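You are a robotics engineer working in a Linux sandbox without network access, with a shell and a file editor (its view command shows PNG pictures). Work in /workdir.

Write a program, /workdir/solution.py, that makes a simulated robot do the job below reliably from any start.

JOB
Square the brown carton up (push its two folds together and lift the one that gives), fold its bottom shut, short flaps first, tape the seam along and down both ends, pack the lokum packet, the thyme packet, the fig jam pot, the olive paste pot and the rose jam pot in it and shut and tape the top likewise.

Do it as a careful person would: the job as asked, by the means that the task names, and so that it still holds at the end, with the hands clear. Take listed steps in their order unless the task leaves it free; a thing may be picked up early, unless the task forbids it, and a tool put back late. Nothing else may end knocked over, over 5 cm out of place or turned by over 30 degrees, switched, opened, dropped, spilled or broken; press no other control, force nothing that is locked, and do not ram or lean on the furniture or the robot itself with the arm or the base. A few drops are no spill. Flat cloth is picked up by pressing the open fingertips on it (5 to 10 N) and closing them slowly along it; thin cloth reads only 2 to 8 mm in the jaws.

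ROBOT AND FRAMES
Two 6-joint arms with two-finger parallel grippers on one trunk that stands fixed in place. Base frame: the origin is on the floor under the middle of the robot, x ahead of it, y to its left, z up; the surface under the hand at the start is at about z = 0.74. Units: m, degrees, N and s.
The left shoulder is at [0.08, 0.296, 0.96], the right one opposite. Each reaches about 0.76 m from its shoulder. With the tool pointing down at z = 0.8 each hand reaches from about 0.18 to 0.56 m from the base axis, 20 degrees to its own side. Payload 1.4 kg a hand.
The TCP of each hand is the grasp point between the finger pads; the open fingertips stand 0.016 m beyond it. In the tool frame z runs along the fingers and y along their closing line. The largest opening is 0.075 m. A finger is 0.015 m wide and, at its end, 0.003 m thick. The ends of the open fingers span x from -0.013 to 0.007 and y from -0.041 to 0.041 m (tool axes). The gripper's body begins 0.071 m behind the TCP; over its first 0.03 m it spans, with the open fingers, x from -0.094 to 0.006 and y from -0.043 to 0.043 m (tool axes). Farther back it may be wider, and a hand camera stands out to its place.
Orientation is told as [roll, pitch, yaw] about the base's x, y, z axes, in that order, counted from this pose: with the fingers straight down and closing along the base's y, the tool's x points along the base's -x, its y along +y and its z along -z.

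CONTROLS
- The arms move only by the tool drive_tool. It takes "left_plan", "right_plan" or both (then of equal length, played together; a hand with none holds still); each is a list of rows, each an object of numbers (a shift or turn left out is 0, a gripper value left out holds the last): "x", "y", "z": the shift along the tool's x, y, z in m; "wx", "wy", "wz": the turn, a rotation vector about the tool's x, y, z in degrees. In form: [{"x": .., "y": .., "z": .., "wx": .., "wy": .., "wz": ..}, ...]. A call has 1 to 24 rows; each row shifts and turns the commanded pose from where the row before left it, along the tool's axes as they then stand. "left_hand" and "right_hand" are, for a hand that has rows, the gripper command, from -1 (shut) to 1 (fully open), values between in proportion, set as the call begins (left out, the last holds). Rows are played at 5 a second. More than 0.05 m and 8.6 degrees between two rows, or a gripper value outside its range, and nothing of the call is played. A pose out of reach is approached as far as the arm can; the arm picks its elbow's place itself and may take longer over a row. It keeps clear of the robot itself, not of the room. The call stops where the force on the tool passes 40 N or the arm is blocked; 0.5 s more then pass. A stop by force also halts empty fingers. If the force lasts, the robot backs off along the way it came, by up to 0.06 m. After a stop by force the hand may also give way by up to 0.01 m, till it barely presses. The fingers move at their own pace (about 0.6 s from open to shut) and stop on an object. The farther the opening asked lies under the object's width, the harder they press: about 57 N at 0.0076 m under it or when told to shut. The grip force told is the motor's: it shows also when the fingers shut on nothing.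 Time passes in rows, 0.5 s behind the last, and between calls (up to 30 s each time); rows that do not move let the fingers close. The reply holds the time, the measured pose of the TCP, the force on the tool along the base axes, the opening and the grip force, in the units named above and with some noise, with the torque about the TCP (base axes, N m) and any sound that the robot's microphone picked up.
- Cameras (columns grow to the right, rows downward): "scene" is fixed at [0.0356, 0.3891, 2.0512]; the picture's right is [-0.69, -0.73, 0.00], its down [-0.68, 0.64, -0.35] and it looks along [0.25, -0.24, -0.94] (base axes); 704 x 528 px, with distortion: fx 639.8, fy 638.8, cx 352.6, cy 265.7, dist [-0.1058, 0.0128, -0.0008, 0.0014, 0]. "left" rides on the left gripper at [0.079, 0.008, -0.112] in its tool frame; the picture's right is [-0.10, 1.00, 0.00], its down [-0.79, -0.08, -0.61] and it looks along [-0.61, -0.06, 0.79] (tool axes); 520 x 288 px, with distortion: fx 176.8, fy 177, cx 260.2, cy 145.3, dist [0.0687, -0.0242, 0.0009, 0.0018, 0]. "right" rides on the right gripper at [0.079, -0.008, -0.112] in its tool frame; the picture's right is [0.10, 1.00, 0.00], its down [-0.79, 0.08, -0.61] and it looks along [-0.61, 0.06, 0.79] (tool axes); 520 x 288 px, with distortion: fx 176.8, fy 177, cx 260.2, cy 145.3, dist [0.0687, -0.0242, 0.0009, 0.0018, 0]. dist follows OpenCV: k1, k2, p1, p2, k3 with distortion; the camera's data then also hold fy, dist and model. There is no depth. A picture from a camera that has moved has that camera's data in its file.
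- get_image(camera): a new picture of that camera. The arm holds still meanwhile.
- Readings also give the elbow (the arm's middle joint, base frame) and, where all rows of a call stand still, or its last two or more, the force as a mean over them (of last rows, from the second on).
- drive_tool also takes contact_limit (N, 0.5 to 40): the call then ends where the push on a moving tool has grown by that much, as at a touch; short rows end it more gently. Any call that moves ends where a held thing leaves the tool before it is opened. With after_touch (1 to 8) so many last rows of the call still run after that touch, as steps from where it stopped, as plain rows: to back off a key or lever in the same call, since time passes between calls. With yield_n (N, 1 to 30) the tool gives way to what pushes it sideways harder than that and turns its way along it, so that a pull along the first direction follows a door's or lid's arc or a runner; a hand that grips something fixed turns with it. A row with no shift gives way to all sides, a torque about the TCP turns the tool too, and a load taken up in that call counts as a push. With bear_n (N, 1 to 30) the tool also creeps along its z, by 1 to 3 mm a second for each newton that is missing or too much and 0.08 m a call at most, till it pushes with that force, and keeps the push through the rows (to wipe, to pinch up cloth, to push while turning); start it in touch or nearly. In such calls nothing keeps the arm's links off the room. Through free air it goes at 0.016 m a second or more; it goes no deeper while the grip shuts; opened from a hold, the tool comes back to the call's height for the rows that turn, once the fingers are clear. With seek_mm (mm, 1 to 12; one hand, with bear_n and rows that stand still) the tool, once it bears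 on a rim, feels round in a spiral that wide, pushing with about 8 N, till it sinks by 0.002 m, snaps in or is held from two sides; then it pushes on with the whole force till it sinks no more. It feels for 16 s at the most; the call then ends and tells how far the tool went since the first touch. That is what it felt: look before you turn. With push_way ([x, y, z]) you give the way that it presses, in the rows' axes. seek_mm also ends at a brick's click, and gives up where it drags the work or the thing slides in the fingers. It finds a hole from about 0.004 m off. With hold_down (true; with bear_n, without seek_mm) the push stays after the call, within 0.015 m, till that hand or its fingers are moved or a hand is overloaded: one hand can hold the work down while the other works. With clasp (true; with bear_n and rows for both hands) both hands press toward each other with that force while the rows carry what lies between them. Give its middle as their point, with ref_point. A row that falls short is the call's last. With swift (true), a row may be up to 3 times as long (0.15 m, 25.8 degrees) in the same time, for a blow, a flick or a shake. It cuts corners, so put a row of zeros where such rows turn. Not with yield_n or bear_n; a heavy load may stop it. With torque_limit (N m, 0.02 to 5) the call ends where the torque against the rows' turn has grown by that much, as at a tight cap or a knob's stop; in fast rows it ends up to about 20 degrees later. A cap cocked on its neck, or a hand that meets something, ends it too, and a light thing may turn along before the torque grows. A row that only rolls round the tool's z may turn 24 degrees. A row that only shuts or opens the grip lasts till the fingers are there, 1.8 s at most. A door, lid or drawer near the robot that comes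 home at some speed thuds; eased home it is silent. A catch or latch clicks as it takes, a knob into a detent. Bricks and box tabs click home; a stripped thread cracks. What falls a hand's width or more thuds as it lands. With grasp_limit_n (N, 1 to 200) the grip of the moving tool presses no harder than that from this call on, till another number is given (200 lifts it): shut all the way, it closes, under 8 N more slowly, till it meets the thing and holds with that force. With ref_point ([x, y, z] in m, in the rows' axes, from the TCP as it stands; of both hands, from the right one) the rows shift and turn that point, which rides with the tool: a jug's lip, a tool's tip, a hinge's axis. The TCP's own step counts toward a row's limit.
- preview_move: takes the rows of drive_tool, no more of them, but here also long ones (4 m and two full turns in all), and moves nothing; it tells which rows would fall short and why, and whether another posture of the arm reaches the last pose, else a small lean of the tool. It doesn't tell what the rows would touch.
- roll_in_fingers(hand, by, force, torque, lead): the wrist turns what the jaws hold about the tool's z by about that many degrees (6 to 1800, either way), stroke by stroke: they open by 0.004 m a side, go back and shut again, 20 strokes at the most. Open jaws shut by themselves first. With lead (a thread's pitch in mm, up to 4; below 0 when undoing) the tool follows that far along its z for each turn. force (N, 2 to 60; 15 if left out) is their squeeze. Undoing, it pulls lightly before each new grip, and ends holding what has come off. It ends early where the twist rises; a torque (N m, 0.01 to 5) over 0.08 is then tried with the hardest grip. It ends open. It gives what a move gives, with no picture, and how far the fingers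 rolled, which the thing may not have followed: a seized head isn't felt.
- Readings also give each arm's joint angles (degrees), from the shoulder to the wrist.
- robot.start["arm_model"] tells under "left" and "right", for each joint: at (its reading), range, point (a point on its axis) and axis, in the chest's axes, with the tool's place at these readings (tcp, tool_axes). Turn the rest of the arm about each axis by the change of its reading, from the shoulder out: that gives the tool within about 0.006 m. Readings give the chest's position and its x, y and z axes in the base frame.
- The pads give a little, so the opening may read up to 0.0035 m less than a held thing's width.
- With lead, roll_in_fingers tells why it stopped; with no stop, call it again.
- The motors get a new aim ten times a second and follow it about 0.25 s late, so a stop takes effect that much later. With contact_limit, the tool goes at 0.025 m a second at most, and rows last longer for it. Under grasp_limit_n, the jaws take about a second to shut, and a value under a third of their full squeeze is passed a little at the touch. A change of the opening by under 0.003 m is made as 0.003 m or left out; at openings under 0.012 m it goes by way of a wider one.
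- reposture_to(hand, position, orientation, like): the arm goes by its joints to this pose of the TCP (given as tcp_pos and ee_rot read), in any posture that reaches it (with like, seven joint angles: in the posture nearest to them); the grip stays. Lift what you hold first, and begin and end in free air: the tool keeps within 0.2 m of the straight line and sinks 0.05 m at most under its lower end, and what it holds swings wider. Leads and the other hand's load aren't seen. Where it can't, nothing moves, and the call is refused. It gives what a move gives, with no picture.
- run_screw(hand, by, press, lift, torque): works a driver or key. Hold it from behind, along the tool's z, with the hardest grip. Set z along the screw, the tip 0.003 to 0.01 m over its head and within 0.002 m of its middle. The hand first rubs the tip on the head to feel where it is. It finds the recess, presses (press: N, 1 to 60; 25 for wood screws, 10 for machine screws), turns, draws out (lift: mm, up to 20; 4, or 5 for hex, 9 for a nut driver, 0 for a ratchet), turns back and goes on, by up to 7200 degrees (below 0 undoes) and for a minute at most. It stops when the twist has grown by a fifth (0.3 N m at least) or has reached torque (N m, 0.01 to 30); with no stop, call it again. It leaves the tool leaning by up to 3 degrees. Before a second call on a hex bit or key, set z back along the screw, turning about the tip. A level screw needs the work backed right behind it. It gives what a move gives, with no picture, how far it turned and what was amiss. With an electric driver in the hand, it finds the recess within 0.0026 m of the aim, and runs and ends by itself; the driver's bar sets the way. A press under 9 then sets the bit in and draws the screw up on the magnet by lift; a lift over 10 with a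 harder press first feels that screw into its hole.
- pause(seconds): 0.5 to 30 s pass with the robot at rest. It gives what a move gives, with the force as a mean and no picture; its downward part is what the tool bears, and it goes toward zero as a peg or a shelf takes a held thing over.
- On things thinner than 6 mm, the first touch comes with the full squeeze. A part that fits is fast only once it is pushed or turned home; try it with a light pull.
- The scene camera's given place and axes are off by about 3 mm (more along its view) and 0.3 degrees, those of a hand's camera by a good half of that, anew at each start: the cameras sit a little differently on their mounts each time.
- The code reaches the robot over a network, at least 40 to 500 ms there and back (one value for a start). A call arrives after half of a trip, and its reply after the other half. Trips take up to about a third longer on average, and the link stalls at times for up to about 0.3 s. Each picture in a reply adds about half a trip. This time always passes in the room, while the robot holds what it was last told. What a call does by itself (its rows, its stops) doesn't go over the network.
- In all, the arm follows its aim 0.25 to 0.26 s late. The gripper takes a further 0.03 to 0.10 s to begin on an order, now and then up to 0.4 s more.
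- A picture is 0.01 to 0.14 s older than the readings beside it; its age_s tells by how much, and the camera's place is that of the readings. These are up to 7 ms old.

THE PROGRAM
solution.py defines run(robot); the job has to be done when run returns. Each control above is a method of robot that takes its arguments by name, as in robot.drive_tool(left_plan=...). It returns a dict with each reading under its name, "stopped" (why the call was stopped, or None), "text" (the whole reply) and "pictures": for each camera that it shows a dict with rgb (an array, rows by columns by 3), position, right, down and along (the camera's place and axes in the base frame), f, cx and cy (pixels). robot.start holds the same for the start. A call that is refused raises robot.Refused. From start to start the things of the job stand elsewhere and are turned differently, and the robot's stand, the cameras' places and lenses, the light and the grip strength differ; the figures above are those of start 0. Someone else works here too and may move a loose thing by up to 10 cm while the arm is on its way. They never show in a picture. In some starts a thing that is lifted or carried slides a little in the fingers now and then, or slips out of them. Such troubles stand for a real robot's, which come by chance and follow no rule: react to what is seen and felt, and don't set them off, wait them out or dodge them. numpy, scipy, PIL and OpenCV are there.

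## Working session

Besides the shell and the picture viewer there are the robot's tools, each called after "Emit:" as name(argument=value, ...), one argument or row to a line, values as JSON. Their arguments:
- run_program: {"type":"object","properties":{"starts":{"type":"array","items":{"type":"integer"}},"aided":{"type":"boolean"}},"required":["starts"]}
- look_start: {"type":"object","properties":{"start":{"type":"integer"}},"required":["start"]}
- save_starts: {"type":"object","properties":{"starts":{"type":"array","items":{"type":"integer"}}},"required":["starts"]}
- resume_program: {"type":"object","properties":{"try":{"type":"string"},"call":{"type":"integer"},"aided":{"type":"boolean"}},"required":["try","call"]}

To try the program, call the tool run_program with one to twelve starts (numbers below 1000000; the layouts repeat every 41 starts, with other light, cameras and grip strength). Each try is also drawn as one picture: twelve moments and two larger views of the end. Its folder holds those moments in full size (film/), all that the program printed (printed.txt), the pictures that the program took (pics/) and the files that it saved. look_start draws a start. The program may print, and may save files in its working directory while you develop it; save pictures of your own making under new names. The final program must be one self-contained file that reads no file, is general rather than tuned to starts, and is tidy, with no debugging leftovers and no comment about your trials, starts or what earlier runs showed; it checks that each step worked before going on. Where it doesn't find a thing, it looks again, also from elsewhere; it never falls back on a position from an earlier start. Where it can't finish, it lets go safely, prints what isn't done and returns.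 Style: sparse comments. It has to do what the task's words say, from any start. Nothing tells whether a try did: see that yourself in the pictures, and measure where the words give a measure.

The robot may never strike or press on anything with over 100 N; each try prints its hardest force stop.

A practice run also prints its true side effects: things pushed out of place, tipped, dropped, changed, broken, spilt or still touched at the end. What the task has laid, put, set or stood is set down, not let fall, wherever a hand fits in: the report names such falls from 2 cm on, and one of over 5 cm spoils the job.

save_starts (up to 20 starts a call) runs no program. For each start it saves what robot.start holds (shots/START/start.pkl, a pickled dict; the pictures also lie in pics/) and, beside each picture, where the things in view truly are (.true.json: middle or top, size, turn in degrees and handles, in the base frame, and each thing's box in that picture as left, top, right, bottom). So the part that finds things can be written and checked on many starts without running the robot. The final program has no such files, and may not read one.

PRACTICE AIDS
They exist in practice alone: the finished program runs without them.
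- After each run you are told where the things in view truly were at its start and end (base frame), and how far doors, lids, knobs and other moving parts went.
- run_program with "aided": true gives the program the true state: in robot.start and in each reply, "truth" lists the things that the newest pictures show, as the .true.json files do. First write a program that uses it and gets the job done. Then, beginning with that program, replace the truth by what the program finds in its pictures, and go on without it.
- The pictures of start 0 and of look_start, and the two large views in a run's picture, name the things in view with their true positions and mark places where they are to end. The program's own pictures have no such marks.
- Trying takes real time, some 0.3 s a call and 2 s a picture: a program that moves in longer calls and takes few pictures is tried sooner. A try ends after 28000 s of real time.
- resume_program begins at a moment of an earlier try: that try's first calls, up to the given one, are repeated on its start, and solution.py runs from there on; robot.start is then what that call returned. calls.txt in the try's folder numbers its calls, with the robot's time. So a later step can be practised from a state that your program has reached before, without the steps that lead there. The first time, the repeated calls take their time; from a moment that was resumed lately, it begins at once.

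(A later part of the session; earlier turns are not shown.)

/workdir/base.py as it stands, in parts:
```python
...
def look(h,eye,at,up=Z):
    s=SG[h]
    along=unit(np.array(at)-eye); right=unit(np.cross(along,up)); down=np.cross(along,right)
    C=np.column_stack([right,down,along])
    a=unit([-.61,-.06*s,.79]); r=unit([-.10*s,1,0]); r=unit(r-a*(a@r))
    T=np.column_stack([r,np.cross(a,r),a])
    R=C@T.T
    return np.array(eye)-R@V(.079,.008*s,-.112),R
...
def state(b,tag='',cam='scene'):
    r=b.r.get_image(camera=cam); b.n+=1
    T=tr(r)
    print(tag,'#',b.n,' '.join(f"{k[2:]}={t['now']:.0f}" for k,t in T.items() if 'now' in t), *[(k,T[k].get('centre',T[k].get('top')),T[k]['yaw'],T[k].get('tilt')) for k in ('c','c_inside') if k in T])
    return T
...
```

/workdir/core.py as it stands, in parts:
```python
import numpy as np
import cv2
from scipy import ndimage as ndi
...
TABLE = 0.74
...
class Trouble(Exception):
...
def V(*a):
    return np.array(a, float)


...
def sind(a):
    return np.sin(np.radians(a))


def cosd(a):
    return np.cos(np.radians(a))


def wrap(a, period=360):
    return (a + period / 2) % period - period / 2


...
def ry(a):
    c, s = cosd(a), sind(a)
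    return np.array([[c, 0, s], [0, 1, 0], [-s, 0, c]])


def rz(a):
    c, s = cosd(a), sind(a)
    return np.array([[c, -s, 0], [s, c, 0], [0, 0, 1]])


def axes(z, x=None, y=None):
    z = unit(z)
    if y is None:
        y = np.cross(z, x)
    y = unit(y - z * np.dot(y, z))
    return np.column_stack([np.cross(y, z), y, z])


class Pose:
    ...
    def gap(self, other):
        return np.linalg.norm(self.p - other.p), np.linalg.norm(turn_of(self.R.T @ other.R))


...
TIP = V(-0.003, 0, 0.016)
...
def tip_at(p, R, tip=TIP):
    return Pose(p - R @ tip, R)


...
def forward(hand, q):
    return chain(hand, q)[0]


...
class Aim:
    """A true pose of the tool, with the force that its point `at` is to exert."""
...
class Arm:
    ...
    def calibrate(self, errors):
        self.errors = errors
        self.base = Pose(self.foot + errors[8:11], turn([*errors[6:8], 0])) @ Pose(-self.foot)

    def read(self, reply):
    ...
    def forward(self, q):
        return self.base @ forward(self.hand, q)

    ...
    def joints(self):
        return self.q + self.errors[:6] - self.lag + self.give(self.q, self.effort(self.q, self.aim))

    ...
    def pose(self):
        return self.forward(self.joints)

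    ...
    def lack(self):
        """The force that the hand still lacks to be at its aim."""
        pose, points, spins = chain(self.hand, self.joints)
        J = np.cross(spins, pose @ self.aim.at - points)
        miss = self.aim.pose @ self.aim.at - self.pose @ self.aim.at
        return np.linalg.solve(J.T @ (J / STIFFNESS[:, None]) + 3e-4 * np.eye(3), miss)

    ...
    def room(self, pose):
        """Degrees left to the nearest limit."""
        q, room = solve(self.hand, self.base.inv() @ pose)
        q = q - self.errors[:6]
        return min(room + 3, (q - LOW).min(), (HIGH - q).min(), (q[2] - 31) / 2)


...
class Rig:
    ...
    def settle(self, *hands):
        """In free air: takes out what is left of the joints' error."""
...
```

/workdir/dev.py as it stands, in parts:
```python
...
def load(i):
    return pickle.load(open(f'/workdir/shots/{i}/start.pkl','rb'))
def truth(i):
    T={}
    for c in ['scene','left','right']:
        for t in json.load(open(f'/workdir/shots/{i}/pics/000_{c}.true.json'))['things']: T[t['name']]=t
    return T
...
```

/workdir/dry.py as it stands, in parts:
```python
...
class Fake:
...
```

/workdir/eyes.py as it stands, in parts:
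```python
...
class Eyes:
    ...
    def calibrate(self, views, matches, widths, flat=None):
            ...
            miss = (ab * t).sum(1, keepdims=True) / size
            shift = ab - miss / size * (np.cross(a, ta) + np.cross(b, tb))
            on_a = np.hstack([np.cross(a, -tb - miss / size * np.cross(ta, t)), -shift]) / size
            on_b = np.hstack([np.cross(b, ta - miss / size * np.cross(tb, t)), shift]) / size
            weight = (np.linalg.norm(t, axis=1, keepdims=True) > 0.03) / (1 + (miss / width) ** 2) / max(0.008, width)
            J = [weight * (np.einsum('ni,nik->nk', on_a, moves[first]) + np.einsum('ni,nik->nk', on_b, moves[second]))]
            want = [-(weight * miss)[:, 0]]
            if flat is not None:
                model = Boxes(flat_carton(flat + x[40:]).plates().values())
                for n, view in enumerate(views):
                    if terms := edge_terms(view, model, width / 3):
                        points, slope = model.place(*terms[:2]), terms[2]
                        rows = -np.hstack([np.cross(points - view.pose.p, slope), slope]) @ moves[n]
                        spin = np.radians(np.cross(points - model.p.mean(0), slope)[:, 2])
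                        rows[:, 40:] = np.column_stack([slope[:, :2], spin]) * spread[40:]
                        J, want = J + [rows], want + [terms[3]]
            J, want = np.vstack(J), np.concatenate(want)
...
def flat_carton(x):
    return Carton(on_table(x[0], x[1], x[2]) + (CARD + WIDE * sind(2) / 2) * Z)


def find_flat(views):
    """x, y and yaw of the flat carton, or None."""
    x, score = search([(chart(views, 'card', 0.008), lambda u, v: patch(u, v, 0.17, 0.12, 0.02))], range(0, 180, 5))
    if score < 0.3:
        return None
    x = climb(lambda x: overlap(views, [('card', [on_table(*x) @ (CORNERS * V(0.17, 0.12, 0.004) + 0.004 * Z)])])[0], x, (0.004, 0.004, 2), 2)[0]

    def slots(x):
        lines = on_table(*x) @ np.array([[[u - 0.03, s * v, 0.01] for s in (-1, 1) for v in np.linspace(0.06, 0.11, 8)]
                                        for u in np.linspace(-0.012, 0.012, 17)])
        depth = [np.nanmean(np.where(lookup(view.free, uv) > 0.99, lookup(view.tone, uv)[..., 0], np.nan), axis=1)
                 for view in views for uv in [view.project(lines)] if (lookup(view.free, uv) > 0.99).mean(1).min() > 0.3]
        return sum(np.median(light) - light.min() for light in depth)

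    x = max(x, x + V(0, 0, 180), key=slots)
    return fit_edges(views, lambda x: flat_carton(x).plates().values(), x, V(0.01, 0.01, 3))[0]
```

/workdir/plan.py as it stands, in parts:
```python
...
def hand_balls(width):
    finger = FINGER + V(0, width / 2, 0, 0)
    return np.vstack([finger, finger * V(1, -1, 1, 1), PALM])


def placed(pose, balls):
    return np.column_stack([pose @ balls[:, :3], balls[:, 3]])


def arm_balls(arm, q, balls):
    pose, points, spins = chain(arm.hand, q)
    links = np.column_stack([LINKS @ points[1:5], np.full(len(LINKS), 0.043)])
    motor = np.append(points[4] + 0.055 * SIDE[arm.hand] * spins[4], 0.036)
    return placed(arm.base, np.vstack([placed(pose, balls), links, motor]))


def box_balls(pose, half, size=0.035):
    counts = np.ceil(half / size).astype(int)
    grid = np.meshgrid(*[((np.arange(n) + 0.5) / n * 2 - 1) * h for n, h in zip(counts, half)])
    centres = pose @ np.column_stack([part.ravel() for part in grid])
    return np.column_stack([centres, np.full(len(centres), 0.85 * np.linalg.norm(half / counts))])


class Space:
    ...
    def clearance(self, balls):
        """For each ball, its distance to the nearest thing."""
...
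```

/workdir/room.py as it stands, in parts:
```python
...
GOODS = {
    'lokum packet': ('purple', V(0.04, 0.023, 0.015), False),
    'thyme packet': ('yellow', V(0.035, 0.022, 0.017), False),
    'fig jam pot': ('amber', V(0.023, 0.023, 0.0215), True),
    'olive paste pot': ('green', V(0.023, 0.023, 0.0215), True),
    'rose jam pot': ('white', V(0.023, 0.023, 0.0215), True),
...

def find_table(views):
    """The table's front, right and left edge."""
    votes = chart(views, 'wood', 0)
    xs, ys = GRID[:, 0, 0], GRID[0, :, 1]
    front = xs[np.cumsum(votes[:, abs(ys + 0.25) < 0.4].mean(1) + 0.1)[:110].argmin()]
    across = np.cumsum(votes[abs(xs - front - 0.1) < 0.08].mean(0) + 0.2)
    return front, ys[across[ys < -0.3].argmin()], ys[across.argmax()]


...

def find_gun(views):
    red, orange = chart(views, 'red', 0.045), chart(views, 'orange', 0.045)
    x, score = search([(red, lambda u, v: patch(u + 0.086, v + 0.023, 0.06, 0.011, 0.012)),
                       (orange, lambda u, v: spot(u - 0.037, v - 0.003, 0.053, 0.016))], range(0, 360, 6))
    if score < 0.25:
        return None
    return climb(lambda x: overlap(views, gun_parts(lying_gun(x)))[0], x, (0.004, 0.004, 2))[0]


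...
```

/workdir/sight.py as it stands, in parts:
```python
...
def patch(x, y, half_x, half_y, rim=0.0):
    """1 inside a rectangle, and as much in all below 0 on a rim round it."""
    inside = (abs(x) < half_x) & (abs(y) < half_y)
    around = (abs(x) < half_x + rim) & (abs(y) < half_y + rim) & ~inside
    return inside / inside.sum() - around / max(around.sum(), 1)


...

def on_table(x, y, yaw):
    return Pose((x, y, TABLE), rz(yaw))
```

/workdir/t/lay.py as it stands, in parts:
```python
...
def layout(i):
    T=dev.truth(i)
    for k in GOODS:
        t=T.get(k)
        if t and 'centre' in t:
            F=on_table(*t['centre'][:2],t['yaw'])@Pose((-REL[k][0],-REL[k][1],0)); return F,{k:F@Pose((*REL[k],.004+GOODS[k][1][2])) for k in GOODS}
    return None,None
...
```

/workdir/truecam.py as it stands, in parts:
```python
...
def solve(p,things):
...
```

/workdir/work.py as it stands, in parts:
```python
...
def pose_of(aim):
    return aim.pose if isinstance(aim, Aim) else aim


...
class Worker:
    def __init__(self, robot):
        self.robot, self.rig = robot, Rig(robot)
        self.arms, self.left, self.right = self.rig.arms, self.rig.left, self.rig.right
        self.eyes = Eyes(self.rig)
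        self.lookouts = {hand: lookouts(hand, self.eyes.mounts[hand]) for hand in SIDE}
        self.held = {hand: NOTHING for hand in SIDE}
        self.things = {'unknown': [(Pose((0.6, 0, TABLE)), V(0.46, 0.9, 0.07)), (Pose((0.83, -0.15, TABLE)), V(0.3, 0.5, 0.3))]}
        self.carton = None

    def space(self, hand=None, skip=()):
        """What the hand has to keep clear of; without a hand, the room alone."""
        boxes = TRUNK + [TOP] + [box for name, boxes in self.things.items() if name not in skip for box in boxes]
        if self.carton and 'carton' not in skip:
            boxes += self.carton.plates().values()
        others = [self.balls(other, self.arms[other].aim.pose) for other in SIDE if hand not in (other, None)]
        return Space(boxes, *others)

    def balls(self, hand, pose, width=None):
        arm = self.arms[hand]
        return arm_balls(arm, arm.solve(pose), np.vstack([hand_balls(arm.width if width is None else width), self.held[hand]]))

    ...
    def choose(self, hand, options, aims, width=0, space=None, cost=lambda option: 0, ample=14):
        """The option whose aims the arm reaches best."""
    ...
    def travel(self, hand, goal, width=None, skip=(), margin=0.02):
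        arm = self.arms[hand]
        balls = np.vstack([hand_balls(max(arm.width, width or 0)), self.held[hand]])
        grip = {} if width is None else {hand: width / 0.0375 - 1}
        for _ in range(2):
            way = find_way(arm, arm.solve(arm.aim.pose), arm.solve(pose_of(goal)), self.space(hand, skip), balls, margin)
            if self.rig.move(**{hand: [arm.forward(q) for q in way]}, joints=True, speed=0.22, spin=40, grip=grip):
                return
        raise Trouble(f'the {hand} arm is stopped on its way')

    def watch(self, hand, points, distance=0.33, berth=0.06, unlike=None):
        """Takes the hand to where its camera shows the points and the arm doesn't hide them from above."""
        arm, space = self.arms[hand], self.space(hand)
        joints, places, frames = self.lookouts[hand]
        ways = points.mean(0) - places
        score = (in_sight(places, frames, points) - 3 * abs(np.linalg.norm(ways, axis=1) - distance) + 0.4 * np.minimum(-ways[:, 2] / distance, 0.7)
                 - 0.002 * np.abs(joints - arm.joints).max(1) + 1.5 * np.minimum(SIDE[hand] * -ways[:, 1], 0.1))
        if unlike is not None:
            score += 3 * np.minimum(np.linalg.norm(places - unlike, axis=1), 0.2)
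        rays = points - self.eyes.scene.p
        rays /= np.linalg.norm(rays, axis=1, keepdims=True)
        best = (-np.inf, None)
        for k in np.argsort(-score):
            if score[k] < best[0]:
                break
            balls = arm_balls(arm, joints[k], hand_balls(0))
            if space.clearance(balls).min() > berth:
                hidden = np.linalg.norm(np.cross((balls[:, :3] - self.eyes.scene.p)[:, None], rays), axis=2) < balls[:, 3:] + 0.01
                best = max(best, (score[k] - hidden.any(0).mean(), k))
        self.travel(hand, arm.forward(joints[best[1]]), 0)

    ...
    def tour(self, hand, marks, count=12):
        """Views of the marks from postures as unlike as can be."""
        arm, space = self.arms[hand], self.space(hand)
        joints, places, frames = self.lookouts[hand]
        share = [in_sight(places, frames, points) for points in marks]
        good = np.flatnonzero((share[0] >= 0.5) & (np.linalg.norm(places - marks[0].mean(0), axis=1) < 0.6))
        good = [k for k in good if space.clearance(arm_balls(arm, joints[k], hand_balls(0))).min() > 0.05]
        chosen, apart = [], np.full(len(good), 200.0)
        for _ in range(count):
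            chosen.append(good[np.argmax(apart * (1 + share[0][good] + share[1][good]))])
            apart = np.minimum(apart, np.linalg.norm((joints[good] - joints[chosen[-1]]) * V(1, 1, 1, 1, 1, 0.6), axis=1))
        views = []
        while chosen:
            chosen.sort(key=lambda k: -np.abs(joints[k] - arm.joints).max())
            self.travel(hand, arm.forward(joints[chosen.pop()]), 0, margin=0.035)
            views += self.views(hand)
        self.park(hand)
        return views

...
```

View /workdir/start0/pics/000_scene.png

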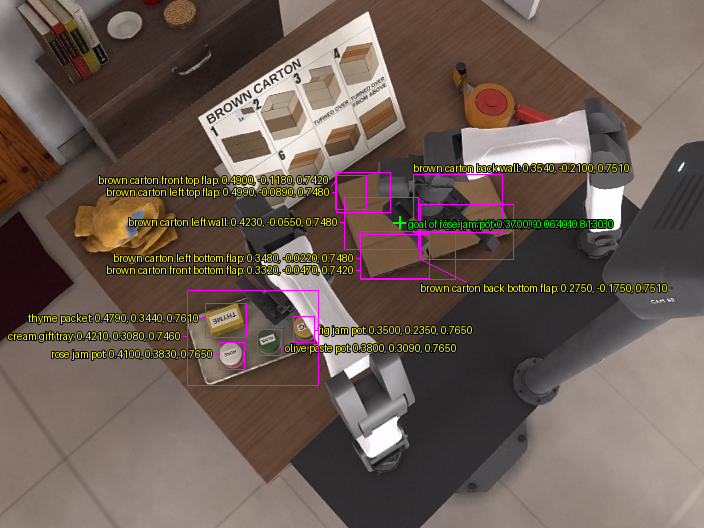

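```bash
cd /workdir; cp carton.py old/carton_old.py; cat > carton.py <<'E'
from core import *

# ---------------------------------------------------------------- the carton

LONG, WIDE, WALL, CARD, FLAP, SLOT = 0.2, 0.14, 0.102, 0.0035, 0.071, 0.003
WALLS = ('front', 'far', 'back', 'near')


def on_table(x, y, yaw):
    return Pose((x, y, TABLE), rz(yaw))


def place_of(pose):
    return V(*pose.p[:2], pose.yaw)


class Carton:
    """Lying on its front wall, standing on its open lower flaps, or standing on its sealed bottom.

    Standing, its x runs from the front wall to the back wall and its y from the far wall to the near wall.
    Its state is its place, the angle between its walls, and how far each upper flap is folded in.
    """

    def __init__(self, stance, state):
        self.stance, self.state = stance, np.array(state, float)
        self.place, self.angle = self.state[:3], self.state[3]
        self.flaps = dict(zip(WALLS, self.state[4:]))
        self.frame = on_table(*self.place)
        if stance == 'lying':
            self.pose = self.frame @ Pose((0, 0, CARD + WIDE * sind(self.angle) / 2), ry(-90))
        else:
            self.pose = self.frame + (WALL / 2 + (FLAP if stance == 'open' else 0.0015)) * Z
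        self.rim = self.pose.p[2] + WALL / 2 - TABLE

    def but(self, place=None, angle=None, keep=None, **flaps):
        """The same with some changes; the wall to keep stays where it is."""
        place, angle = self.place if place is None else place, self.angle if angle is None else angle
        new = Carton(self.stance, [*place, angle, *{**self.flaps, **flaps}.values()])
        return new.but(new.place + (self.hinge(keep).p - new.hinge(keep).p) * V(1, 1, 0)) if keep else new

    def hinge(self, wall, end=1):
        """The crease of a wall's upper flap: x inward, y along it, z along the wall."""
        slant = V(sind(self.angle), -cosd(self.angle), 0)
        middle, inward = {'front': (-WIDE / 2 * slant, 0), 'far': (-LONG / 2 * Y, self.angle),
                          'back': (WIDE / 2 * slant, 180), 'near': (LONG / 2 * Y, self.angle + 180)}[wall]
        return self.pose @ Pose(middle + end * (WALL / 2 - 0.004 * (wall in ('far', 'near'))) * Z, rz(inward))

    def plates(self):
        """Each wall with its upper and its lower flap, as poses and half sizes."""
        boxes = []
        for wall, length in zip(WALLS, (LONG, WIDE, LONG, WIDE)):
            upper, lower = self.hinge(wall), self.hinge(wall, -1)
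            height, flap = np.linalg.norm(upper.p - lower.p), V(CARD / 2, length / 2 - SLOT, FLAP / 2)
            boxes += [(lower @ Pose((-CARD / 2, 0, height / 2)), V(CARD / 2, length / 2, height / 2)),
                      (upper @ Pose(R=ry(self.flaps[wall])) @ Pose((-CARD / 2, 0, FLAP / 2)), flap),
                      (lower @ Pose(R=ry(-90 * (self.stance == 'sealed'))) @ Pose((-CARD / 2, 0, -FLAP / 2)), flap)]
        return boxes
E
python - <<'E'
import re
s=open('sight.py').read()
s=s[:s.index('\n\ndef on_table')]
open('sight.py','w').write(s)
s=open('eyes.py').read()
s=s.replace("flat_carton(flat + x[40:]).plates().values()","flat_carton(flat + x[40:]).plates()")
s=s.replace("return Carton(on_table(x[0], x[1], x[2]) + (CARD + WIDE * sind(2) / 2) * Z)","return Carton('lying', [*x, 2, 0, 0, 0, 0])")
s=s.replace("patch(u, v, 0.17, 0.12, 0.02)","patch(u, v, 0.12, 0.17, 0.02)").replace("V(0.17, 0.12, 0.004)","V(0.12, 0.17, 0.004)")
s=s.replace("""[[[u - 0.03, s * v, 0.01] for s in (-1, 1) for v in np.linspace(0.06, 0.11, 8)]
                                        for u in np.linspace(-0.012, 0.012, 17)]""","""[[[s * u, v + 0.03, 0.01] for s in (-1, 1) for u in np.linspace(0.06, 0.11, 8)]
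                                        for v in np.linspace(-0.012, 0.012, 17)]""")
s=s.replace("x = max(x, x + V(0, 0, 180), key=slots)","x = max(x, x - V(0, 0, 180), key=slots)").replace("flat_carton(x).plates().values()","flat_carton(x).plates()")
open('eyes.py','w').write(s)
s=open('work.py').read()
s=s.replace("self.carton.plates().values()","self.carton.plates()")
open('work.py','w').write(s)
E
cat > t/b.py <<'E'
import sys; sys.path.insert(0,'/workdir')
from dry import *
job=Worker(Fake(34))
for a in job.arms.values(): a.calibrate(np.r_[0,.5,0,3,0,-1,np.zeros(2),.008,np.zeros(8)])
job.things={}
ROLLER=V(.142,-.057,0)
def gun_at(W,y,z,psi):
    R=np.column_stack([-V(0,sind(psi),cosd(psi)),-V(0,cosd(psi),-sind(psi)),-X])
    return W@Pose(V(0,y,z)-R@ROLLER,R)
def grip(beta,x): return tip_at(V(x,-.023,-.018),axes(V(sind(beta),0,-cosd(beta)),x=X))
sp=job.space(); arm=job.right
for beta in (15,25):
 F=grip(beta,-.045)
 for top in (.1765,.107):
  print('beta',beta,'top',top); L=top+.012
  way=[(-.085,L+.035,-5),(-.14,L+.012,-5),(-.14,L-.07,-8),(-.115,L-.07,-8),(-.05,L,15),(.02,L,42),(.09,L,68),(.118,L-.026,70),(.115,L-.07,70),(.115,L-.07,33),(.145,L-.06,40),(.15,L+.02,45)]
  for x,y in ((.42,-.14),(.42,-.09),(.40,-.04),(.43,-.04),(.43,0),(.46,-.09)):
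    out=[]
    for h in (15,25,35,45,55,65):
        P=[gun_at(on_table(x,y,h),*w)@F for w in way]
        r=[arm.room(p) for p in P]; c=[1000*sp.clearance(job.balls('right',p,.022)).min() for p in P]
        out.append(f'h{h}: {min(r):4.0f}@{np.argmin(r):<2} {min(c):4.0f}@{np.argmin(c):<2}')
    print((x,y),' | '.join(out))
E
python t/b.py
```

```text
beta 15 top 0.1765
(0.42, -0.14) h15:   13@7    54@8  | h25:   18@7    38@8  | h35:   23@7    25@8  | h45:   24@8    17@7  | h55:   17@8    -1@7  | h65:    2@8    22@8 
(0.42, -0.09) h15:   12@7    54@8  | h25:   17@7    38@8  | h35:   22@7    25@8  | h45:   28@7    16@7  | h55:   20@8    -3@7  | h65:   11@1    -1@7 
(0.4, -0.04) h15:   -9@11   45@8  | h25:   14@7    27@8  | h35:   20@7    22@8  | h45:   25@7     1@7  | h55:   26@1   -21@7  | h65:   17@1   -32@7 
(0.43, -0.04) h15:   -9@11   55@8  | h25:   15@11   45@8  | h35:   23@7    30@8  | h45:   28@1    24@8  | h55:   21@1     7@7  | h65:   10@1    -2@7 
(0.43, 0) h15:  -22@11   32@8  | h25:    2@11   45@8  | h35:   20@11   30@8  | h45:   28@1    24@8  | h55:   20@1     8@7  | h65:   10@1    -2@7 
(0.46, -0.09) h15:   12@11   71@8  | h25:   22@7    52@8  | h35:   28@7    50@8  | h45:   23@1    32@8  | h55:   14@1    29@8  | h65:   -9@1    28@8 
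beta 15 top 0.107
(0.42, -0.14) h15:   13@7    -8@8  | h25:   18@7   -18@8  | h35:   18@8   -22@8  | h45:    6@8   -39@8  | h55:   -8@8   -39@8  | h65:  -28@8   -39@8 
(0.42, -0.09) h15:   12@7    -8@8  | h25:   17@7   -18@8  | h35:   22@7   -22@8  | h45:   14@8   -39@8  | h55:    1@8   -39@8  | h65:  -14@8   -39@8 
(0.4, -0.04) h15:    8@7   -18@8  | h25:   14@7   -18@8  | h35:   20@7   -30@8  | h45:   23@8   -39@8  | h55:   11@8   -39@8  | h65:   -2@8   -39@8 
(0.43, -0.04) h15:    7@7     0@8  | h25:   18@7   -18@8  | h35:   23@7   -19@8  | h45:   22@8   -35@8  | h55:    9@8   -39@8  | h65:   -4@8   -39@8 
(0.43, 0) h15:  -12@7    -2@8  | h25:   13@7   -18@8  | h35:   23@7   -19@8  | h45:   28@8   -35@8  | h55:   16@8   -39@8  | h65:    3@8   -39@8 
(0.46, -0.09) h15:   16@7    18@8  | h25:   22@7   -14@8  | h35:   25@8   -18@8  | h45:   12@8   -22@8  | h55:   -1@8   -31@8  | h65:  -17@8   -39@8 
beta 25 top 0.1765
(0.42, -0.14) h15:    6@11   57@8  | h25:   11@7    37@8  | h35:   15@7    31@8  | h45:   17@1    11@7  | h55:    5@1   -14@7  | h65:  -13@1     1@7 
(0.42, -0.09) h15:  -14@11   41@8  | h25:   10@7    37@8  | h35:   14@7    31@8  | h45:   19@7    12@7  | h55:    9@1   -14@7  | h65:   -9@1   -27@7 
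(0.4, -0.04) h15:  -42@7    26@8  | h25:   -9@11   32@8  | h35:   12@7    26@7  | h45:   17@7    -2@7  | h55:   15@1   -31@7  | h65:    2@1   -48@7 
(0.43, -0.04) h15:  -37@11   39@8  | h25:   -9@11   41@8  | h35:   15@11   32@8  | h45:   19@1    21@7  | h55:    8@1    -4@7  | h65:   -9@1   -18@7 
(0.43, 0) h15:  -56@7    38@8  | h25:  -25@11   38@8  | h35:    2@11   32@8  | h45:   19@1    21@7  | h55:    8@1    -1@7  | h65:   -9@1   -17@7 
(0.46, -0.09) h15:  -14@11   46@7  | h25:   11@11   61@8  | h35:   19@7    43@8  | h45:   12@1    35@8  | h55:   -9@1    24@7  | h65:  -23@1    12@7 
beta 25 top 0.107
(0.42, -0.14) h15:    8@7     6@8  | h25:   11@7    -9@8  | h35:   15@7   -25@8  | h45:   18@7   -38@8  | h55:   17@8   -38@8  | h65:    1@8   -38@8 
(0.42, -0.09) h15:   -9@7     6@8  | h25:   10@7    -9@8  | h35:   14@7   -25@8  | h45:   19@7   -38@8  | h55:   21@1   -38@8  | h65:    8@8   -38@8 
(0.4, -0.04) h15:  -36@7   -13@8  | h25:    6@7   -18@8  | h35:   12@7   -38@8  | h45:   17@7   -38@8  | h55:   21@7   -38@8  | h65:   17@1   -48@7 
(0.43, -0.04) h15:  -28@7     4@8  | h25:    7@11   -9@8  | h35:   15@7   -15@8  | h45:   20@7   -35@8  | h55:   20@1   -38@8  | h65:    9@1   -38@8 
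(0.43, 0) h15:  -50@7    -4@8  | h25:   -9@11   -9@8  | h35:   15@7   -15@8  | h45:   20@7   -35@8  | h55:   20@1   -38@8  | h65:    9@1   -38@8 
(0.46, -0.09) h15:   -0@11   41@8  | h25:   14@7    -4@8  | h35:   19@7    -9@8  | h45:   23@1   -18@8  | h55:   13@1   -35@8  | h65:   -9@1   -35@8 
```

```bash
cd /workdir; cat > t/b.py <<'E'
import sys; sys.path.insert(0,'/workdir')
from dry import *
job=Worker(Fake(34))
for a in job.arms.values(): a.calibrate(np.r_[0,.5,0,3,0,-1,np.zeros(2),.008,np.zeros(8)])
job.things={}
ROLLER=V(.142,-.057,0)
def gun_at(W,y,z,psi):
    R=np.column_stack([-V(0,sind(psi),cosd(psi)),-V(0,cosd(psi),-sind(psi)),-X])
    return W@Pose(V(0,y,z)-R@ROLLER,R)
def grip(beta,x): return tip_at(V(x,-.023,-.018),axes(V(sind(beta),0,-cosd(beta)),x=X))
sp=job.space(); arm=job.right
for beta in (0,15):
 F=grip(beta,-.045)
 for top in (.107,):
  print('beta',beta,'top',top); L=top+.012
  way=[(-.085,L+.035,-5),(-.14,L+.012,-5),(-.14,L-.07,-8),(-.115,L-.07,-8),(-.05,L,15),(.02,L,42),(.09,L,66),(.118,L-.026,66),(.115,L-.065,66),(.115,L-.065,33),(.145,L-.06,40),(.15,L+.02,45)]
  for x,y in ((.42,-.2),(.42,-.12),(.45,-.18),(.45,-.12),(.45,-.06),(.48,-.12),(.48,-.06)):
    out=[]
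    for h in (-5,5,15,25,35):
        P=[gun_at(on_table(x,y,h),*w)@F for w in way]
        r=[arm.room(p) for p in P]; c=[1000*sp.clearance(job.balls('right',p,.022)).min() for p in P]
        q=arm.solve(P[np.argmin(r)]); j=np.argmin(np.minimum(q-LOW,HIGH-q))
        out.append(f'h{h}: {min(r):4.0f}@{np.argmin(r):<2}j{j} {min(c):4.0f}@{np.argmin(c):<2}')
    print((x,y),' | '.join(out))
P=gun_at(on_table(.45,-.12,15),.115,.119-.065,66)@F; b=job.balls('right',P,.022); c=sp.clearance(b); print(arm.solve(P),np.c_[b,c][np.argsort(c)[:4]],np.argsort(c)[:4])
E
python t/b.py
```

```text
beta 0 top 0.107
(0.42, -0.2) h-5:    4@3 j2   50@8  | h5:   13@3 j2    5@8  | h15:    4@8 j3  -18@8  | h25:   -6@8 j3  -18@8  | h35:  -17@8 j3  -18@8 
(0.42, -0.12) h-5:    1@2 j2   51@8  | h5:    8@3 j2    9@8  | h15:   13@3 j3  -18@8  | h25:    8@8 j3  -18@8  | h35:   -2@8 j3  -18@8 
(0.45, -0.18) h-5:    9@3 j2   67@8  | h5:   13@3 j3   30@8  | h15:    9@8 j3   -8@8  | h25:   -1@8 j3  -18@8  | h35:  -12@8 j3  -18@8 
(0.45, -0.12) h-5:    7@2 j2   53@8  | h5:   13@3 j2   33@8  | h15:   15@3 j3   -6@8  | h25:    9@8 j3  -18@8  | h35:   -1@8 j3  -18@8 
(0.45, -0.06) h-5:   -9@7 j2    7@8  | h5:   13@2 j2   34@8  | h15:   14@3 j3   -4@8  | h25:   17@3 j3  -18@8  | h35:    9@8 j3  -18@8 
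(0.48, -0.12) h-5:   12@7 j4   48@8  | h5:   14@3 j3   57@8  | h15:   16@3 j3   16@8  | h25:   11@8 j3  -13@8  | h35:    0@8 j3  -18@8 
(0.48, -0.06) h-5:  -10@7 j2   10@8  | h5:   11@7 j4   46@8  | h15:   16@3 j3   19@8  | h25:   19@3 j3  -12@8  | h35:   10@8 j3  -18@8 
beta 15 top 0.107
(0.42, -0.2) h-5:    8@7 j4   72@8  | h5:   12@7 j4   49@8  | h15:   16@7 j4   11@8  | h25:   21@7 j4    3@8  | h35:   14@8 j3   -7@8 
(0.42, -0.12) h-5:  -10@7 j4   30@8  | h5:    9@7 j4   53@8  | h15:   14@7 j4   11@8  | h25:   19@7 j4    3@8  | h35:   24@7 j4   -7@8 
(0.45, -0.18) h-5:   10@7 j4   62@8  | h5:   14@7 j4   67@8  | h15:   19@7 j4   27@8  | h25:   24@7 j4    4@8  | h35:   15@8 j3    3@8 
(0.45, -0.12) h-5:  -10@11j2   28@8  | h5:   12@7 j4   61@8  | h15:   17@7 j4   29@8  | h25:   23@7 j4    4@8  | h35:   25@8 j3    3@8 
(0.45, -0.06) h-5:  -42@7 j4   29@8  | h5:  -10@11j2   26@8  | h15:   13@11j4   31@8  | h25:   21@7 j4    4@8  | h35:   27@7 j4    3@8 
(0.48, -0.12) h-5:  -13@11j2   27@8  | h5:   11@11j4   56@8  | h15:   20@7 j4   46@8  | h25:   26@7 j4   15@8  | h35:   24@8 j3    3@8 
(0.48, -0.06) h-5:  -43@7 j4   27@8  | h5:  -13@11j2   25@8  | h15:   11@11j4   49@8  | h25:   24@7 j4   17@8  | h35:   31@7 j4    3@8 
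[ 72.845  54.175  87.376 -33.012 160.665 -49.17 ] [[0.206 0.148 0.948 0.043 0.029]
 [0.217 0.181 0.936 0.04  0.031]
 [0.196 0.114 0.96  0.043 0.033]
 [0.184 0.076 0.991 0.043 0.058]] [28 17 27 26]
```

```bash
cd /workdir; cat > t/b.py <<'E'
import sys; sys.path.insert(0,'/workdir')
from dry import *
L=pickle.load(open('/workdir/layouts.pkl','rb'))
o=[]
for i in range(40):
    lf=L[i]['leaflet']; 
    if lf is not None: o.append((round(lf[0]-(-.07-lf[1])*np.tan(np.radians(lf[2])),3),round(L[i]['table'][0],2),i))
print(*[f'{a}/{b}/{i}' for a,b,i in sorted(o)])
job=Worker(Fake(34))
for a in job.arms.values(): a.calibrate(np.r_[0,.5,0,3,0,-1,np.zeros(2),.008,np.zeros(8)])
job.things={}
ROLLER=V(.142,-.057,0)
def gun_at(W,y,z,psi,t=0):
    R=ry(t)@np.column_stack([-V(0,sind(psi),cosd(psi)),-V(0,cosd(psi),-sind(psi)),-X])
    return W@Pose(V(0,y,z)-R@ROLLER,R)
def grip(beta,x): return tip_at(V(x,-.023,-.018),axes(V(sind(beta),0,-cosd(beta)),x=X))
sp=job.space(); arm=job.right
for beta,psi,t in ((15,62,6),(15,62,10)):
 F=grip(beta,-.045)
 for top in (.1765,.107):
  print('beta',beta,psi,t,'top',top); L=top+.012
  way=[(-.085,L+.035,-5),(-.14,L+.012,-5),(-.14,L-.07,-8),(-.115,L-.07,-8),(-.05,L,15),(.02,L,42),(.09,L,psi),(.118,L-.026,psi,t/2),(.115,L-.065,psi,t),(.115,L-.065,33,t),(.145,L-.06,40,t),(.15,L+.02,45)]
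  for x,y in ((.39,-.06),(.41,-.09),(.41,-.04),(.43,-.01),(.44,-.04)):
    out=[]
    for h in (30,36,42,48):
        P=[gun_at(on_table(x,y,h),*w)@F for w in way]
        r=[arm.room(p) for p in P]; c=[1000*sp.clearance(job.balls('right',p,.022)).min() for p in P]
        q=arm.solve(P[np.argmin(r)]); j=np.argmin(np.minimum(q-LOW,HIGH-q))
        out.append(f'h{h}: {min(r):4.0f}@{np.argmin(r):<2}j{j} {min(c):4.0f}@{np.argmin(c):<2}')
    print((x,y),' | '.join(out))
E
python t/b.py
```

```text
0.54/0.16/18 0.547/0.17/4 0.56/0.16/21 0.562/0.17/6 0.58/0.17/0 0.594/0.19/9 0.599/0.21/30 0.605/0.22/13 0.611/0.21/25 0.614/0.42/8 0.62/0.22/37 0.621/0.21/33 0.624/0.44/38 0.627/0.21/39 0.631/0.22/34 0.633/0.27/32 0.636/0.21/29 0.639/0.27/22 0.642/0.17/11 0.65/0.21/26 0.658/0.27/7 0.662/0.27/5 0.666/0.05/20 0.674/0.27/31 0.677/0.27/36 0.68/0.22/16 0.683/0.26/2 0.684/0.49/17 0.685/0.27/10 0.685/0.27/27 0.687/0.31/12 0.691/0.27/19 0.704/0.26/24 0.713/0.27/35 0.725/0.27/15 0.733/0.31/3 0.754/0.32/14 0.755/0.31/28 0.793/0.15/1 0.803/0.32/23
beta 15 62 6 top 0.1765
(0.39, -0.06) h30:   20@7 j4   41@7  | h36:   23@7 j4   30@7  | h42:   27@7 j4   16@7  | h48:   30@7 j4    1@7 
(0.41, -0.09) h30:   23@7 j4   55@7  | h36:   26@7 j4   43@7  | h42:   29@7 j4   31@7  | h48:   28@1 j4   19@7 
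(0.41, -0.04) h30:   22@11j4   53@7  | h36:   26@7 j4   41@7  | h42:   29@7 j4   30@7  | h48:   29@1 j4   20@7 
(0.43, -0.01) h30:   15@11j4   59@7  | h36:   23@11j4   52@7  | h42:   29@11j4   42@7  | h48:   26@1 j4   33@7 
(0.44, -0.04) h30:   22@11j4   67@7  | h36:   28@11j4   57@7  | h42:   29@1 j4   49@7  | h48:   25@1 j4   41@7 
beta 15 62 6 top 0.107
(0.39, -0.06) h30:   20@7 j4   -6@8  | h36:   23@7 j4  -13@8  | h42:   27@7 j4  -13@8  | h48:   30@7 j4  -13@8 
(0.41, -0.09) h30:   23@7 j4   12@8  | h36:   26@7 j4    1@8  | h42:   29@7 j4   -8@8  | h48:   29@5 j2  -12@8 
(0.41, -0.04) h30:   22@7 j4   12@8  | h36:   26@7 j4    1@8  | h42:   29@7 j4   -8@8  | h48:   33@7 j4  -12@8 
(0.43, -0.01) h30:   22@8 j4   32@8  | h36:   28@7 j4   20@8  | h42:   32@7 j4    5@8  | h48:   33@1 j4   -0@8 
(0.44, -0.04) h30:   26@7 j4   34@8  | h36:   29@7 j4   29@8  | h42:   33@7 j4   11@8  | h48:   32@1 j4    1@8 
beta 15 62 10 top 0.1765
(0.39, -0.06) h30:   20@6 j4   44@7  | h36:   24@6 j4   33@7  | h42:   28@6 j4   19@7  | h48:   31@7 j4    4@7 
(0.41, -0.09) h30:   23@6 j4   57@7  | h36:   27@6 j4   45@7  | h42:   30@7 j4   34@7  | h48:   28@1 j4   23@7 
(0.41, -0.04) h30:   22@11j4   55@11 | h36:   26@6 j4   43@7  | h42:   30@7 j4   33@7  | h48:   29@1 j4   23@7 
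(0.43, -0.01) h30:   15@10j4   62@7  | h36:   22@10j4   54@7  | h42:   28@10j4   44@7  | h48:   26@1 j4   36@7 
(0.44, -0.04) h30:   21@10j4   69@7  | h36:   27@10j4   59@7  | h42:   29@1 j4   52@7  | h48:   25@1 j4   44@7 
beta 15 62 10 top 0.107
(0.39, -0.06) h30:   20@6 j4    4@8  | h36:   24@6 j4   -3@8  | h42:   28@6 j4   -5@8  | h48:   31@7 j4   -5@8 
(0.41, -0.09) h30:   23@6 j4   21@8  | h36:   27@6 j4   10@8  | h42:   30@7 j4    2@8  | h48:   29@5 j2   -3@8 
(0.41, -0.04) h30:   23@6 j4   21@8  | h36:   26@6 j4   10@8  | h42:   30@7 j4    2@8  | h48:   34@7 j4   -3@8 
(0.43, -0.01) h30:   19@8 j4   40@8  | h36:   27@8 j4   28@8  | h42:   32@7 j4   12@8  | h48:   33@1 j4    4@8 
(0.44, -0.04) h30:   25@8 j4   43@8  | h36:   30@7 j4   37@8  | h42:   34@7 j4   19@8  | h48:   32@1 j4    7@8 
```

```bash
cd /workdir
python - <<'E'
s=open('work.py').read()
s=s.replace("""        self.carton = None

    def space""","""        self.places, self.carton = {}, None

    def move(self, hand, *aims, **options):
        return self.rig.move(**{hand: list(aims)}, **options)

    def space""")
s=s.replace("""        if self.carton and 'carton' not in skip:""","""        boxes += [(on_table(*place), BULK[name]) for name, place in self.places.items() if name not in skip]
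        if self.carton and 'carton' not in skip:""")
s=s.replace("""            if self.rig.move(**{hand: [arm.forward(q) for q in way]}, joints=True, speed=0.22, spin=40, grip=grip):""","""            if self.move(hand, *map(arm.forward, way), joints=True, speed=0.22, spin=40, grip=grip):""")
s=s.replace("""    def watch(""","""    def approach(self, hand, options, aims, width, look, **how):
        \"\"\"Goes to the first aim of the best option and looks; anew if the thing has been moved meanwhile.\"\"\"
        for _ in range(4):
            option = self.choose(hand, options, aims, width, **how)
            start = pose_of(aims(option)[0])
            self.travel(hand, start, width)
            look()
            if start.gap(pose_of(aims(option)[0]))[0] < 0.02:
                return option
        raise Trouble('the thing does not stay in its place')

    def reach(self, hand, pose, within=0.0015, speed=0.06):
        \"\"\"Gets the fingertips to a pose in free air exactly.\"\"\"
        self.move(hand, pose, speed=speed, wait=1)
        for _ in range(3):
            if np.linalg.norm(self.arms[hand].tip - pose @ TIP) > within:
                self.rig.settle(hand)

    def follow(self, hand, aims, bias=0, speed=0.04):
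        \"\"\"Goes through the aims and takes out the error across each one's force. Gives the bias that this took.\"\"\"
        for aim in aims:
            self.move(hand, Aim(aim.pose + bias, aim.force, aim.at), speed=speed, spin=25)
            way = aim.force / (np.linalg.norm(aim.force) + 1e-9)
            miss = aim.pose @ aim.at - self.arms[hand].pose @ aim.at
            bias = np.clip(bias + 0.6 * (miss - way * (way @ miss)), -0.015, 0.015)
        return bias

    def sweep(self, pushes, angles, force, most):
        \"\"\"Takes each hand through its aims push(angle, force), adding the force that it lacks to keep up.\"\"\"
        extra = {hand: 0 for hand in pushes}
        for angle in angles:
            aims = {hand: push(angle, force(angle)) for hand, push in pushes.items()}
            total = {hand: aim.force + extra[hand] for hand, aim in aims.items()}
            self.rig.move(**{hand: Aim(aims[hand].pose, f * min(1, most / (np.linalg.norm(f) + 1e-9))) for hand, f in total.items()}, speed=0.07)
            extra = {hand: self.arms[hand].aim.force + 0.8 * self.arms[hand].lack() - aim.force for hand, aim in aims.items()}

    def slide_way(self, start, goal, half, skip):
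        \"\"\"Places to slide a thing through, clear of the others.\"\"\"
        space = self.space(skip=('table', 'carton', *skip))
        outline = box_balls(Pose((0, 0, 0.01)), V(*half[:2], 0.001), 0.012)
        goal = V(*goal[:2], start[2] + wrap(goal[2] - start[2]))
        ways = []
        for dx, dy, share in product((0, -0.03, 0.03, -0.06, 0.06), (0, -0.03, 0.03, -0.06, 0.06), (0.5, 0.15, 0.85)):
            middle = start + (goal - start) * V(0.5, 0.5, share) + V(dx, dy, 0)
            way = np.vstack([np.linspace(start, middle, 4), np.linspace(middle, goal, 4)[1:]])
            gaps = [space.clearance(placed(on_table(*place), outline)).min() for place in way]
            ways.append((np.minimum(gaps, 0.01).sum() - 0.05 * np.hypot(dx, dy) - 0.002 * abs(share - 0.5), way))
        return max(ways, key=lambda entry: entry[0])[1]

    def watch(""")
s=s.replace("boxes = TRUNK + [TOP] + [box","boxes = TRUNK + [box")
s=s.replace("self.things = {'unknown': [","self.things = {'table': [TOP], 'unknown': [")
s=s.replace("""        good = np.flatnonzero((share[0] >= 0.5) & (np.linalg.norm(places - marks[0].mean(0), axis=1) < 0.6))
        good = [k for k in good if space.clearance(arm_balls(arm, joints[k], hand_balls(0))).min() > 0.05]
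""","""        good = np.argsort(np.maximum(np.linalg.norm(places - marks[0].mean(0), axis=1), 0.55) - np.minimum(share[0], 0.5), kind='stable')[:400]
        good = [k for k in good if space.clearance(arm_balls(arm, joints[k], hand_balls(0))).min() > 0.05]
""")
open('work.py','w').write(s)
s=open('core.py').read()
s=s.replace("import numpy as np\n","from itertools import product\n\nimport numpy as np\n",1)
open('core.py','w').write(s)
s=open('room.py').read()
s=s.replace("""

def find_table""","""# Half the length, half the width, and the height.
BULK = {'tray': V(0.135, 0.075, 0.012), 'tape gun': V(0.154, 0.065, 0.058),
        **{name: half * V(0.88, 0.88, 2) + 0.004 * Z if is_round else half * V(1, 1, 2) + 0.004 * Z for name, (_, half, is_round) in GOODS.items()}}


def find_table""",1)
s=s.replace("def find_gun(views):","def find_gun(views, allowed):").replace("range(0, 360, 6))\n    if score < 0.25","range(-180, 180, 6), allowed)\n    if score < 0.25")
open('room.py','w').write(s)
E
sed -n '/def survey/,$p' work.py | head -5; cat t/st.py; python - <<'E'
import sys; sys.path.insert(0,'/workdir'); sys.path.insert(0,'/workdir/t')
from lay import *
for i in range(40):
    F,g=layout(i); c=dev.truth(i).get('brown carton'); l=L[i]
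    cc=V(*c['centre'])+rz(c['yaw'])@V(.07,0,0) if c else V(0,0,0)
    print(i,np.round(l['table'],2),'tray',None if F is None else (F.p[:2].round(2).tolist(),round(F.yaw)),'flat',cc[:2].round(2),round(wrap(c['yaw']+90)) if c else None,'gun',None if l['gun'] is None else l['gun'].round(2),'lf',l['leaflet'].round(2))
E
```

```text
    def survey(self):
        """Finds the arms' errors and the things on the table."""
        for hand in SIDE:
            self.park(hand)
        views = self.views()
import sys; sys.path.insert(0,'/workdir')
from eyes import *
import dev
np.set_printoptions(precision=3,suppress=True,linewidth=200)
class R: pass
def start(i):
    rb=R(); rb.start=dev.load(i); g=Rig(rb); E=Eyes(g)
    for a in g.arms.values(): a.calibrate(np.r_[0,.5,0,3,0,-1,np.zeros(2),.008,np.zeros(8)])
    views=[E.view(c,p) for c,p in rb.start['pictures'].items()]
    E.learn_wood(views)
    return g,E,views
PAL=dict(wood=(90,60,30),card=(200,160,100),pale=(170,190,190),white=(255,255,255),purple=(140,0,220),yellow=(255,255,0),green=(0,200,0),amber=(255,150,0),pink=(255,130,200),red=(255,0,0),orange=(255,90,0))
def paint(v):
    im=np.zeros_like(v.rgb); best=np.zeros(v.free.shape)
    for k,c in PAL.items():
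        s=v.vote(k); m=(s>0)&(s>=best-.3); im[m]=c; best=np.where(m,s,best)
    im[v.free==0]=(0,0,90); return im
0 [ 0.17 -0.71  0.49] tray ([0.42, 0.31], 68) flat [ 0.38 -0.15] -24 gun [ 0.42 -0.46 18.  ] lf [ 0.58 -0.06 -4.86]
1 [ 0.15 -0.86  0.57] tray ([0.44, 0.17], -13) flat [0. 0.] None gun [  0.79   0.31 257.75] lf [  0.75  -0.25 -14.99]
2 [ 0.26 -0.95  0.35] tray ([0.63, 0.16], -142) flat [ 0.47 -0.27] 19 gun [ 0.56 -0.6  10.  ] lf [ 0.67 -0.23 -3.02]
3 [ 0.31 -0.95  0.35] tray ([0.6, 0.17], 162) flat [ 0.52 -0.27] -29 gun [ 0.55 -0.59 12.12] lf [ 0.72 -0.26 -3.56]
4 [ 0.17 -0.95  0.84] tray ([0.46, 0.34], -75) flat [ 0.37 -0.12] -16 gun [  0.24  -0.46 174.25] lf [ 0.55 -0.07  0.84]
5 [ 0.27 -0.95  0.85] tray ([0.59, 0.33], 45) flat [0. 0.] None gun [ 0.56 -0.44  3.88] lf [ 0.66 -0.08  0.09]
6 [ 0.17 -0.95  0.49] tray ([0.53, 0.24], -124) flat [0. 0.] None gun [  0.43  -0.55 348.12] lf [ 0.56 -0.14  0.76]
7 [ 0.27 -0.95  0.85] tray ([0.5, 0.34], -168) flat [ 0.45 -0.09] -39 gun [ 0.56 -0.45 17.62] lf [ 0.66 -0.03 -4.75]
8 [ 0.42 -0.95  0.85] tray ([0.39, 0.2], 19) flat [ 0.31 -0.19] 3 gun [  0.7    0.34 251.75] lf [ 0.62 -0.1   8.21]
9 [ 0.19 -0.75  0.56] tray ([0.46, 0.23], 30) flat [ 0.4 -0.2] 12 gun [ 0.45 -0.52 24.  ] lf [ 0.6  -0.17  4.68]
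10 [ 0.27 -0.95  0.4 ] tray ([0.62, 0.19], 38) flat [ 0.48 -0.22] 0 gun [ 0.56 -0.53 -6.62] lf [ 0.7  -0.23  4.19]
11 [ 0.17 -0.95  0.85] tray ([0.39, 0.26], -46) flat [ 0.36 -0.13] -13 gun [  0.94   0.52 -20.  ] lf [ 0.65 -0.03 -5.36]
12 [ 0.31 -0.95  0.85] tray ([0.61, 0.14], 22) flat [ 0.48 -0.27] -23 gun [ 0.61 -0.58 11.62] lf [ 0.69 -0.26  1.89]
13 [ 0.22 -0.9   0.3 ] tray ([0.49, 0.13], -75) flat [ 0.42 -0.32] -26 gun [ 0.51 -0.65 17.62] lf [ 0.63 -0.31  5.07]
14 [ 0.32 -0.95  0.85] tray ([0.53, 0.01], 88) flat [ 0.54 -0.36] 8 gun [  0.94   0.23 239.5 ] lf [ 0.76 -0.27  2.74]
15 [ 0.27 -0.95  0.35] tray ([0.58, 0.17], 62) flat [ 0.49 -0.27] -12 gun [ 0.57 -0.6  17.5 ] lf [ 0.72 -0.26 -0.68]
16 [ 0.22 -0.89  0.85] tray ([0.47, 0.11], -94) flat [0. 0.] None gun [ 0.46 -0.6   4.5 ] lf [ 0.66 -0.28 -4.43]
17 [ 0.49 -0.74  0.45] tray ([0.62, 0.29], 1) flat [0. 0.] None gun [ 0.5  -0.48  0.5 ] lf [ 0.69 -0.16  1.82]
18 [ 0.16 -0.95  0.85] tray ([0.49, 0.21], -98) flat [ 0.36 -0.2 ] -4 gun [  0.44  -0.56 360.62] lf [ 0.56 -0.24  7.95]
19 [ 0.27 -0.95  0.3 ] tray ([0.48, 0.13], -124) flat [ 0.5  -0.35] 11 gun [ 0.53 -0.66 16.75] lf [ 0.7  -0.3   2.09]
20 [ 0.05 -0.95  0.85] tray ([0.69, 0.25], -161) flat [ 0.47 -0.19] -29 gun [ 0.61  0.23 77.75] lf [ 0.52  0.65 11.56]
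21 [ 0.16 -0.95  0.85] tray ([0.54, 0.15], 163) flat [0. 0.] None gun [ 0.45 -0.59 17.5 ] lf [ 0.55 -0.26 -2.84]
22 [ 0.27 -0.95  0.51] tray ([0.61, 0.32], 169) flat [ 0.51 -0.14] 12 gun [ 0.54 -0.41  5.25] lf [ 0.65 -0.1  12.07]
23 [ 0.32 -0.84  0.85] tray ([0.53, 0.1], 101) flat [ 0.48 -0.29] -15 gun [ 0.56 -0.59 19.25] lf [  0.76  -0.2  -18.36]
24 [ 0.26 -0.95  0.35] tray ([0.6, 0.22], -160) flat [ 0.47 -0.25] -23 gun [ 0.56 -0.57 10.5 ] lf [  0.68  -0.21 -10.44]
25 [ 0.21 -0.8   0.4 ] tray ([0.53, 0.22], 3) flat [ 0.43 -0.25] 2 gun [ 0.48 -0.55 -0.62] lf [ 0.67 -0.26 17.37]
26 [ 0.21 -0.76  0.54] tray ([0.56, 0.23], 61) flat [ 0.42 -0.19] 30 gun [ 0.48 -0.5  -4.5 ] lf [ 0.66 -0.18  4.65]
27 [ 0.27 -0.75  0.85] tray ([0.51, 0.29], 171) flat [ 0.44 -0.2 ] -13 gun [  0.95   0.4  244.75] lf [ 0.69 -0.08  6.11]
28 [ 0.31 -0.95  0.4 ] tray ([0.58, 0.18], 68) flat [ 0.53 -0.26] -27 gun [ 0.55 -0.51  7.  ] lf [ 0.75 -0.11 -5.57]
29 [ 0.21 -0.81  0.39] tray ([0.46, 0.24], 138) flat [ 0.45 -0.24] -5 gun [ 0.48 -0.51  6.  ] lf [ 0.64 -0.19 -0.1 ]
30 [ 0.21 -0.95  0.42] tray ([0.56, 0.21], -3) flat [ 0.43 -0.3 ] -17 gun [ 0.51 -0.55  4.25] lf [ 0.59 -0.23 -3.4 ]
31 [ 0.27 -0.95  0.44] tray ([0.58, 0.24], 23) flat [ 0.51 -0.17] -6 gun [ 0.52 -0.52 46.5 ] lf [ 0.67 -0.11 -7.65]
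32 [ 0.27 -0.95  0.85] tray ([0.59, 0.14], 159) flat [ 0.47 -0.36] -34 gun [ 0.53 -0.65 28.75] lf [ 0.68 -0.29 12.48]
33 [ 0.21 -0.95  0.31] tray ([0.53, 0.13], -19) flat [ 0.45 -0.34] -7 gun [  0.28  -0.69 183.25] lf [ 0.6  -0.29 -6.63]
34 [ 0.22 -0.69  0.66] tray ([0.6, 0.34], -77) flat [ 0.43 -0.12] -10 gun [ 0.52 -0.43  7.  ] lf [  0.63  -0.08 -14.  ]
35 [ 0.27 -0.95  0.85] tray ([0.5, 0.15], -56) flat [ 0.44 -0.29] -18 gun [  0.55  -0.55 113.25] lf [ 0.7  -0.21 -6.88]
36 [ 0.27 -0.95  0.4 ] tray ([0.6, 0.28], 1) flat [ 0.53 -0.21] -5 gun [ 0.53 -0.51  8.5 ] lf [ 0.68 -0.14  2.5 ]
37 [ 0.22 -0.7   0.85] tray ([0.52, 0.37], 170) flat [ 0.38 -0.09] -20 gun [ 0.46 -0.43 10.  ] lf [ 0.62 -0.08 -7.19]
38 [ 0.44 -0.95  0.85] tray ([0.33, 0.22], 34) flat [ 0.35 -0.21] 11 gun [ 0.36 -0.5   5.75] lf [ 0.63 -0.14  4.93]
39 [ 0.21 -0.95  0.4 ] tray ([0.49, 0.26], 6) flat [ 0.43 -0.25] 29 gun [ 0.5  -0.53  0.  ] lf [ 0.67 -0.18 20.73]
```

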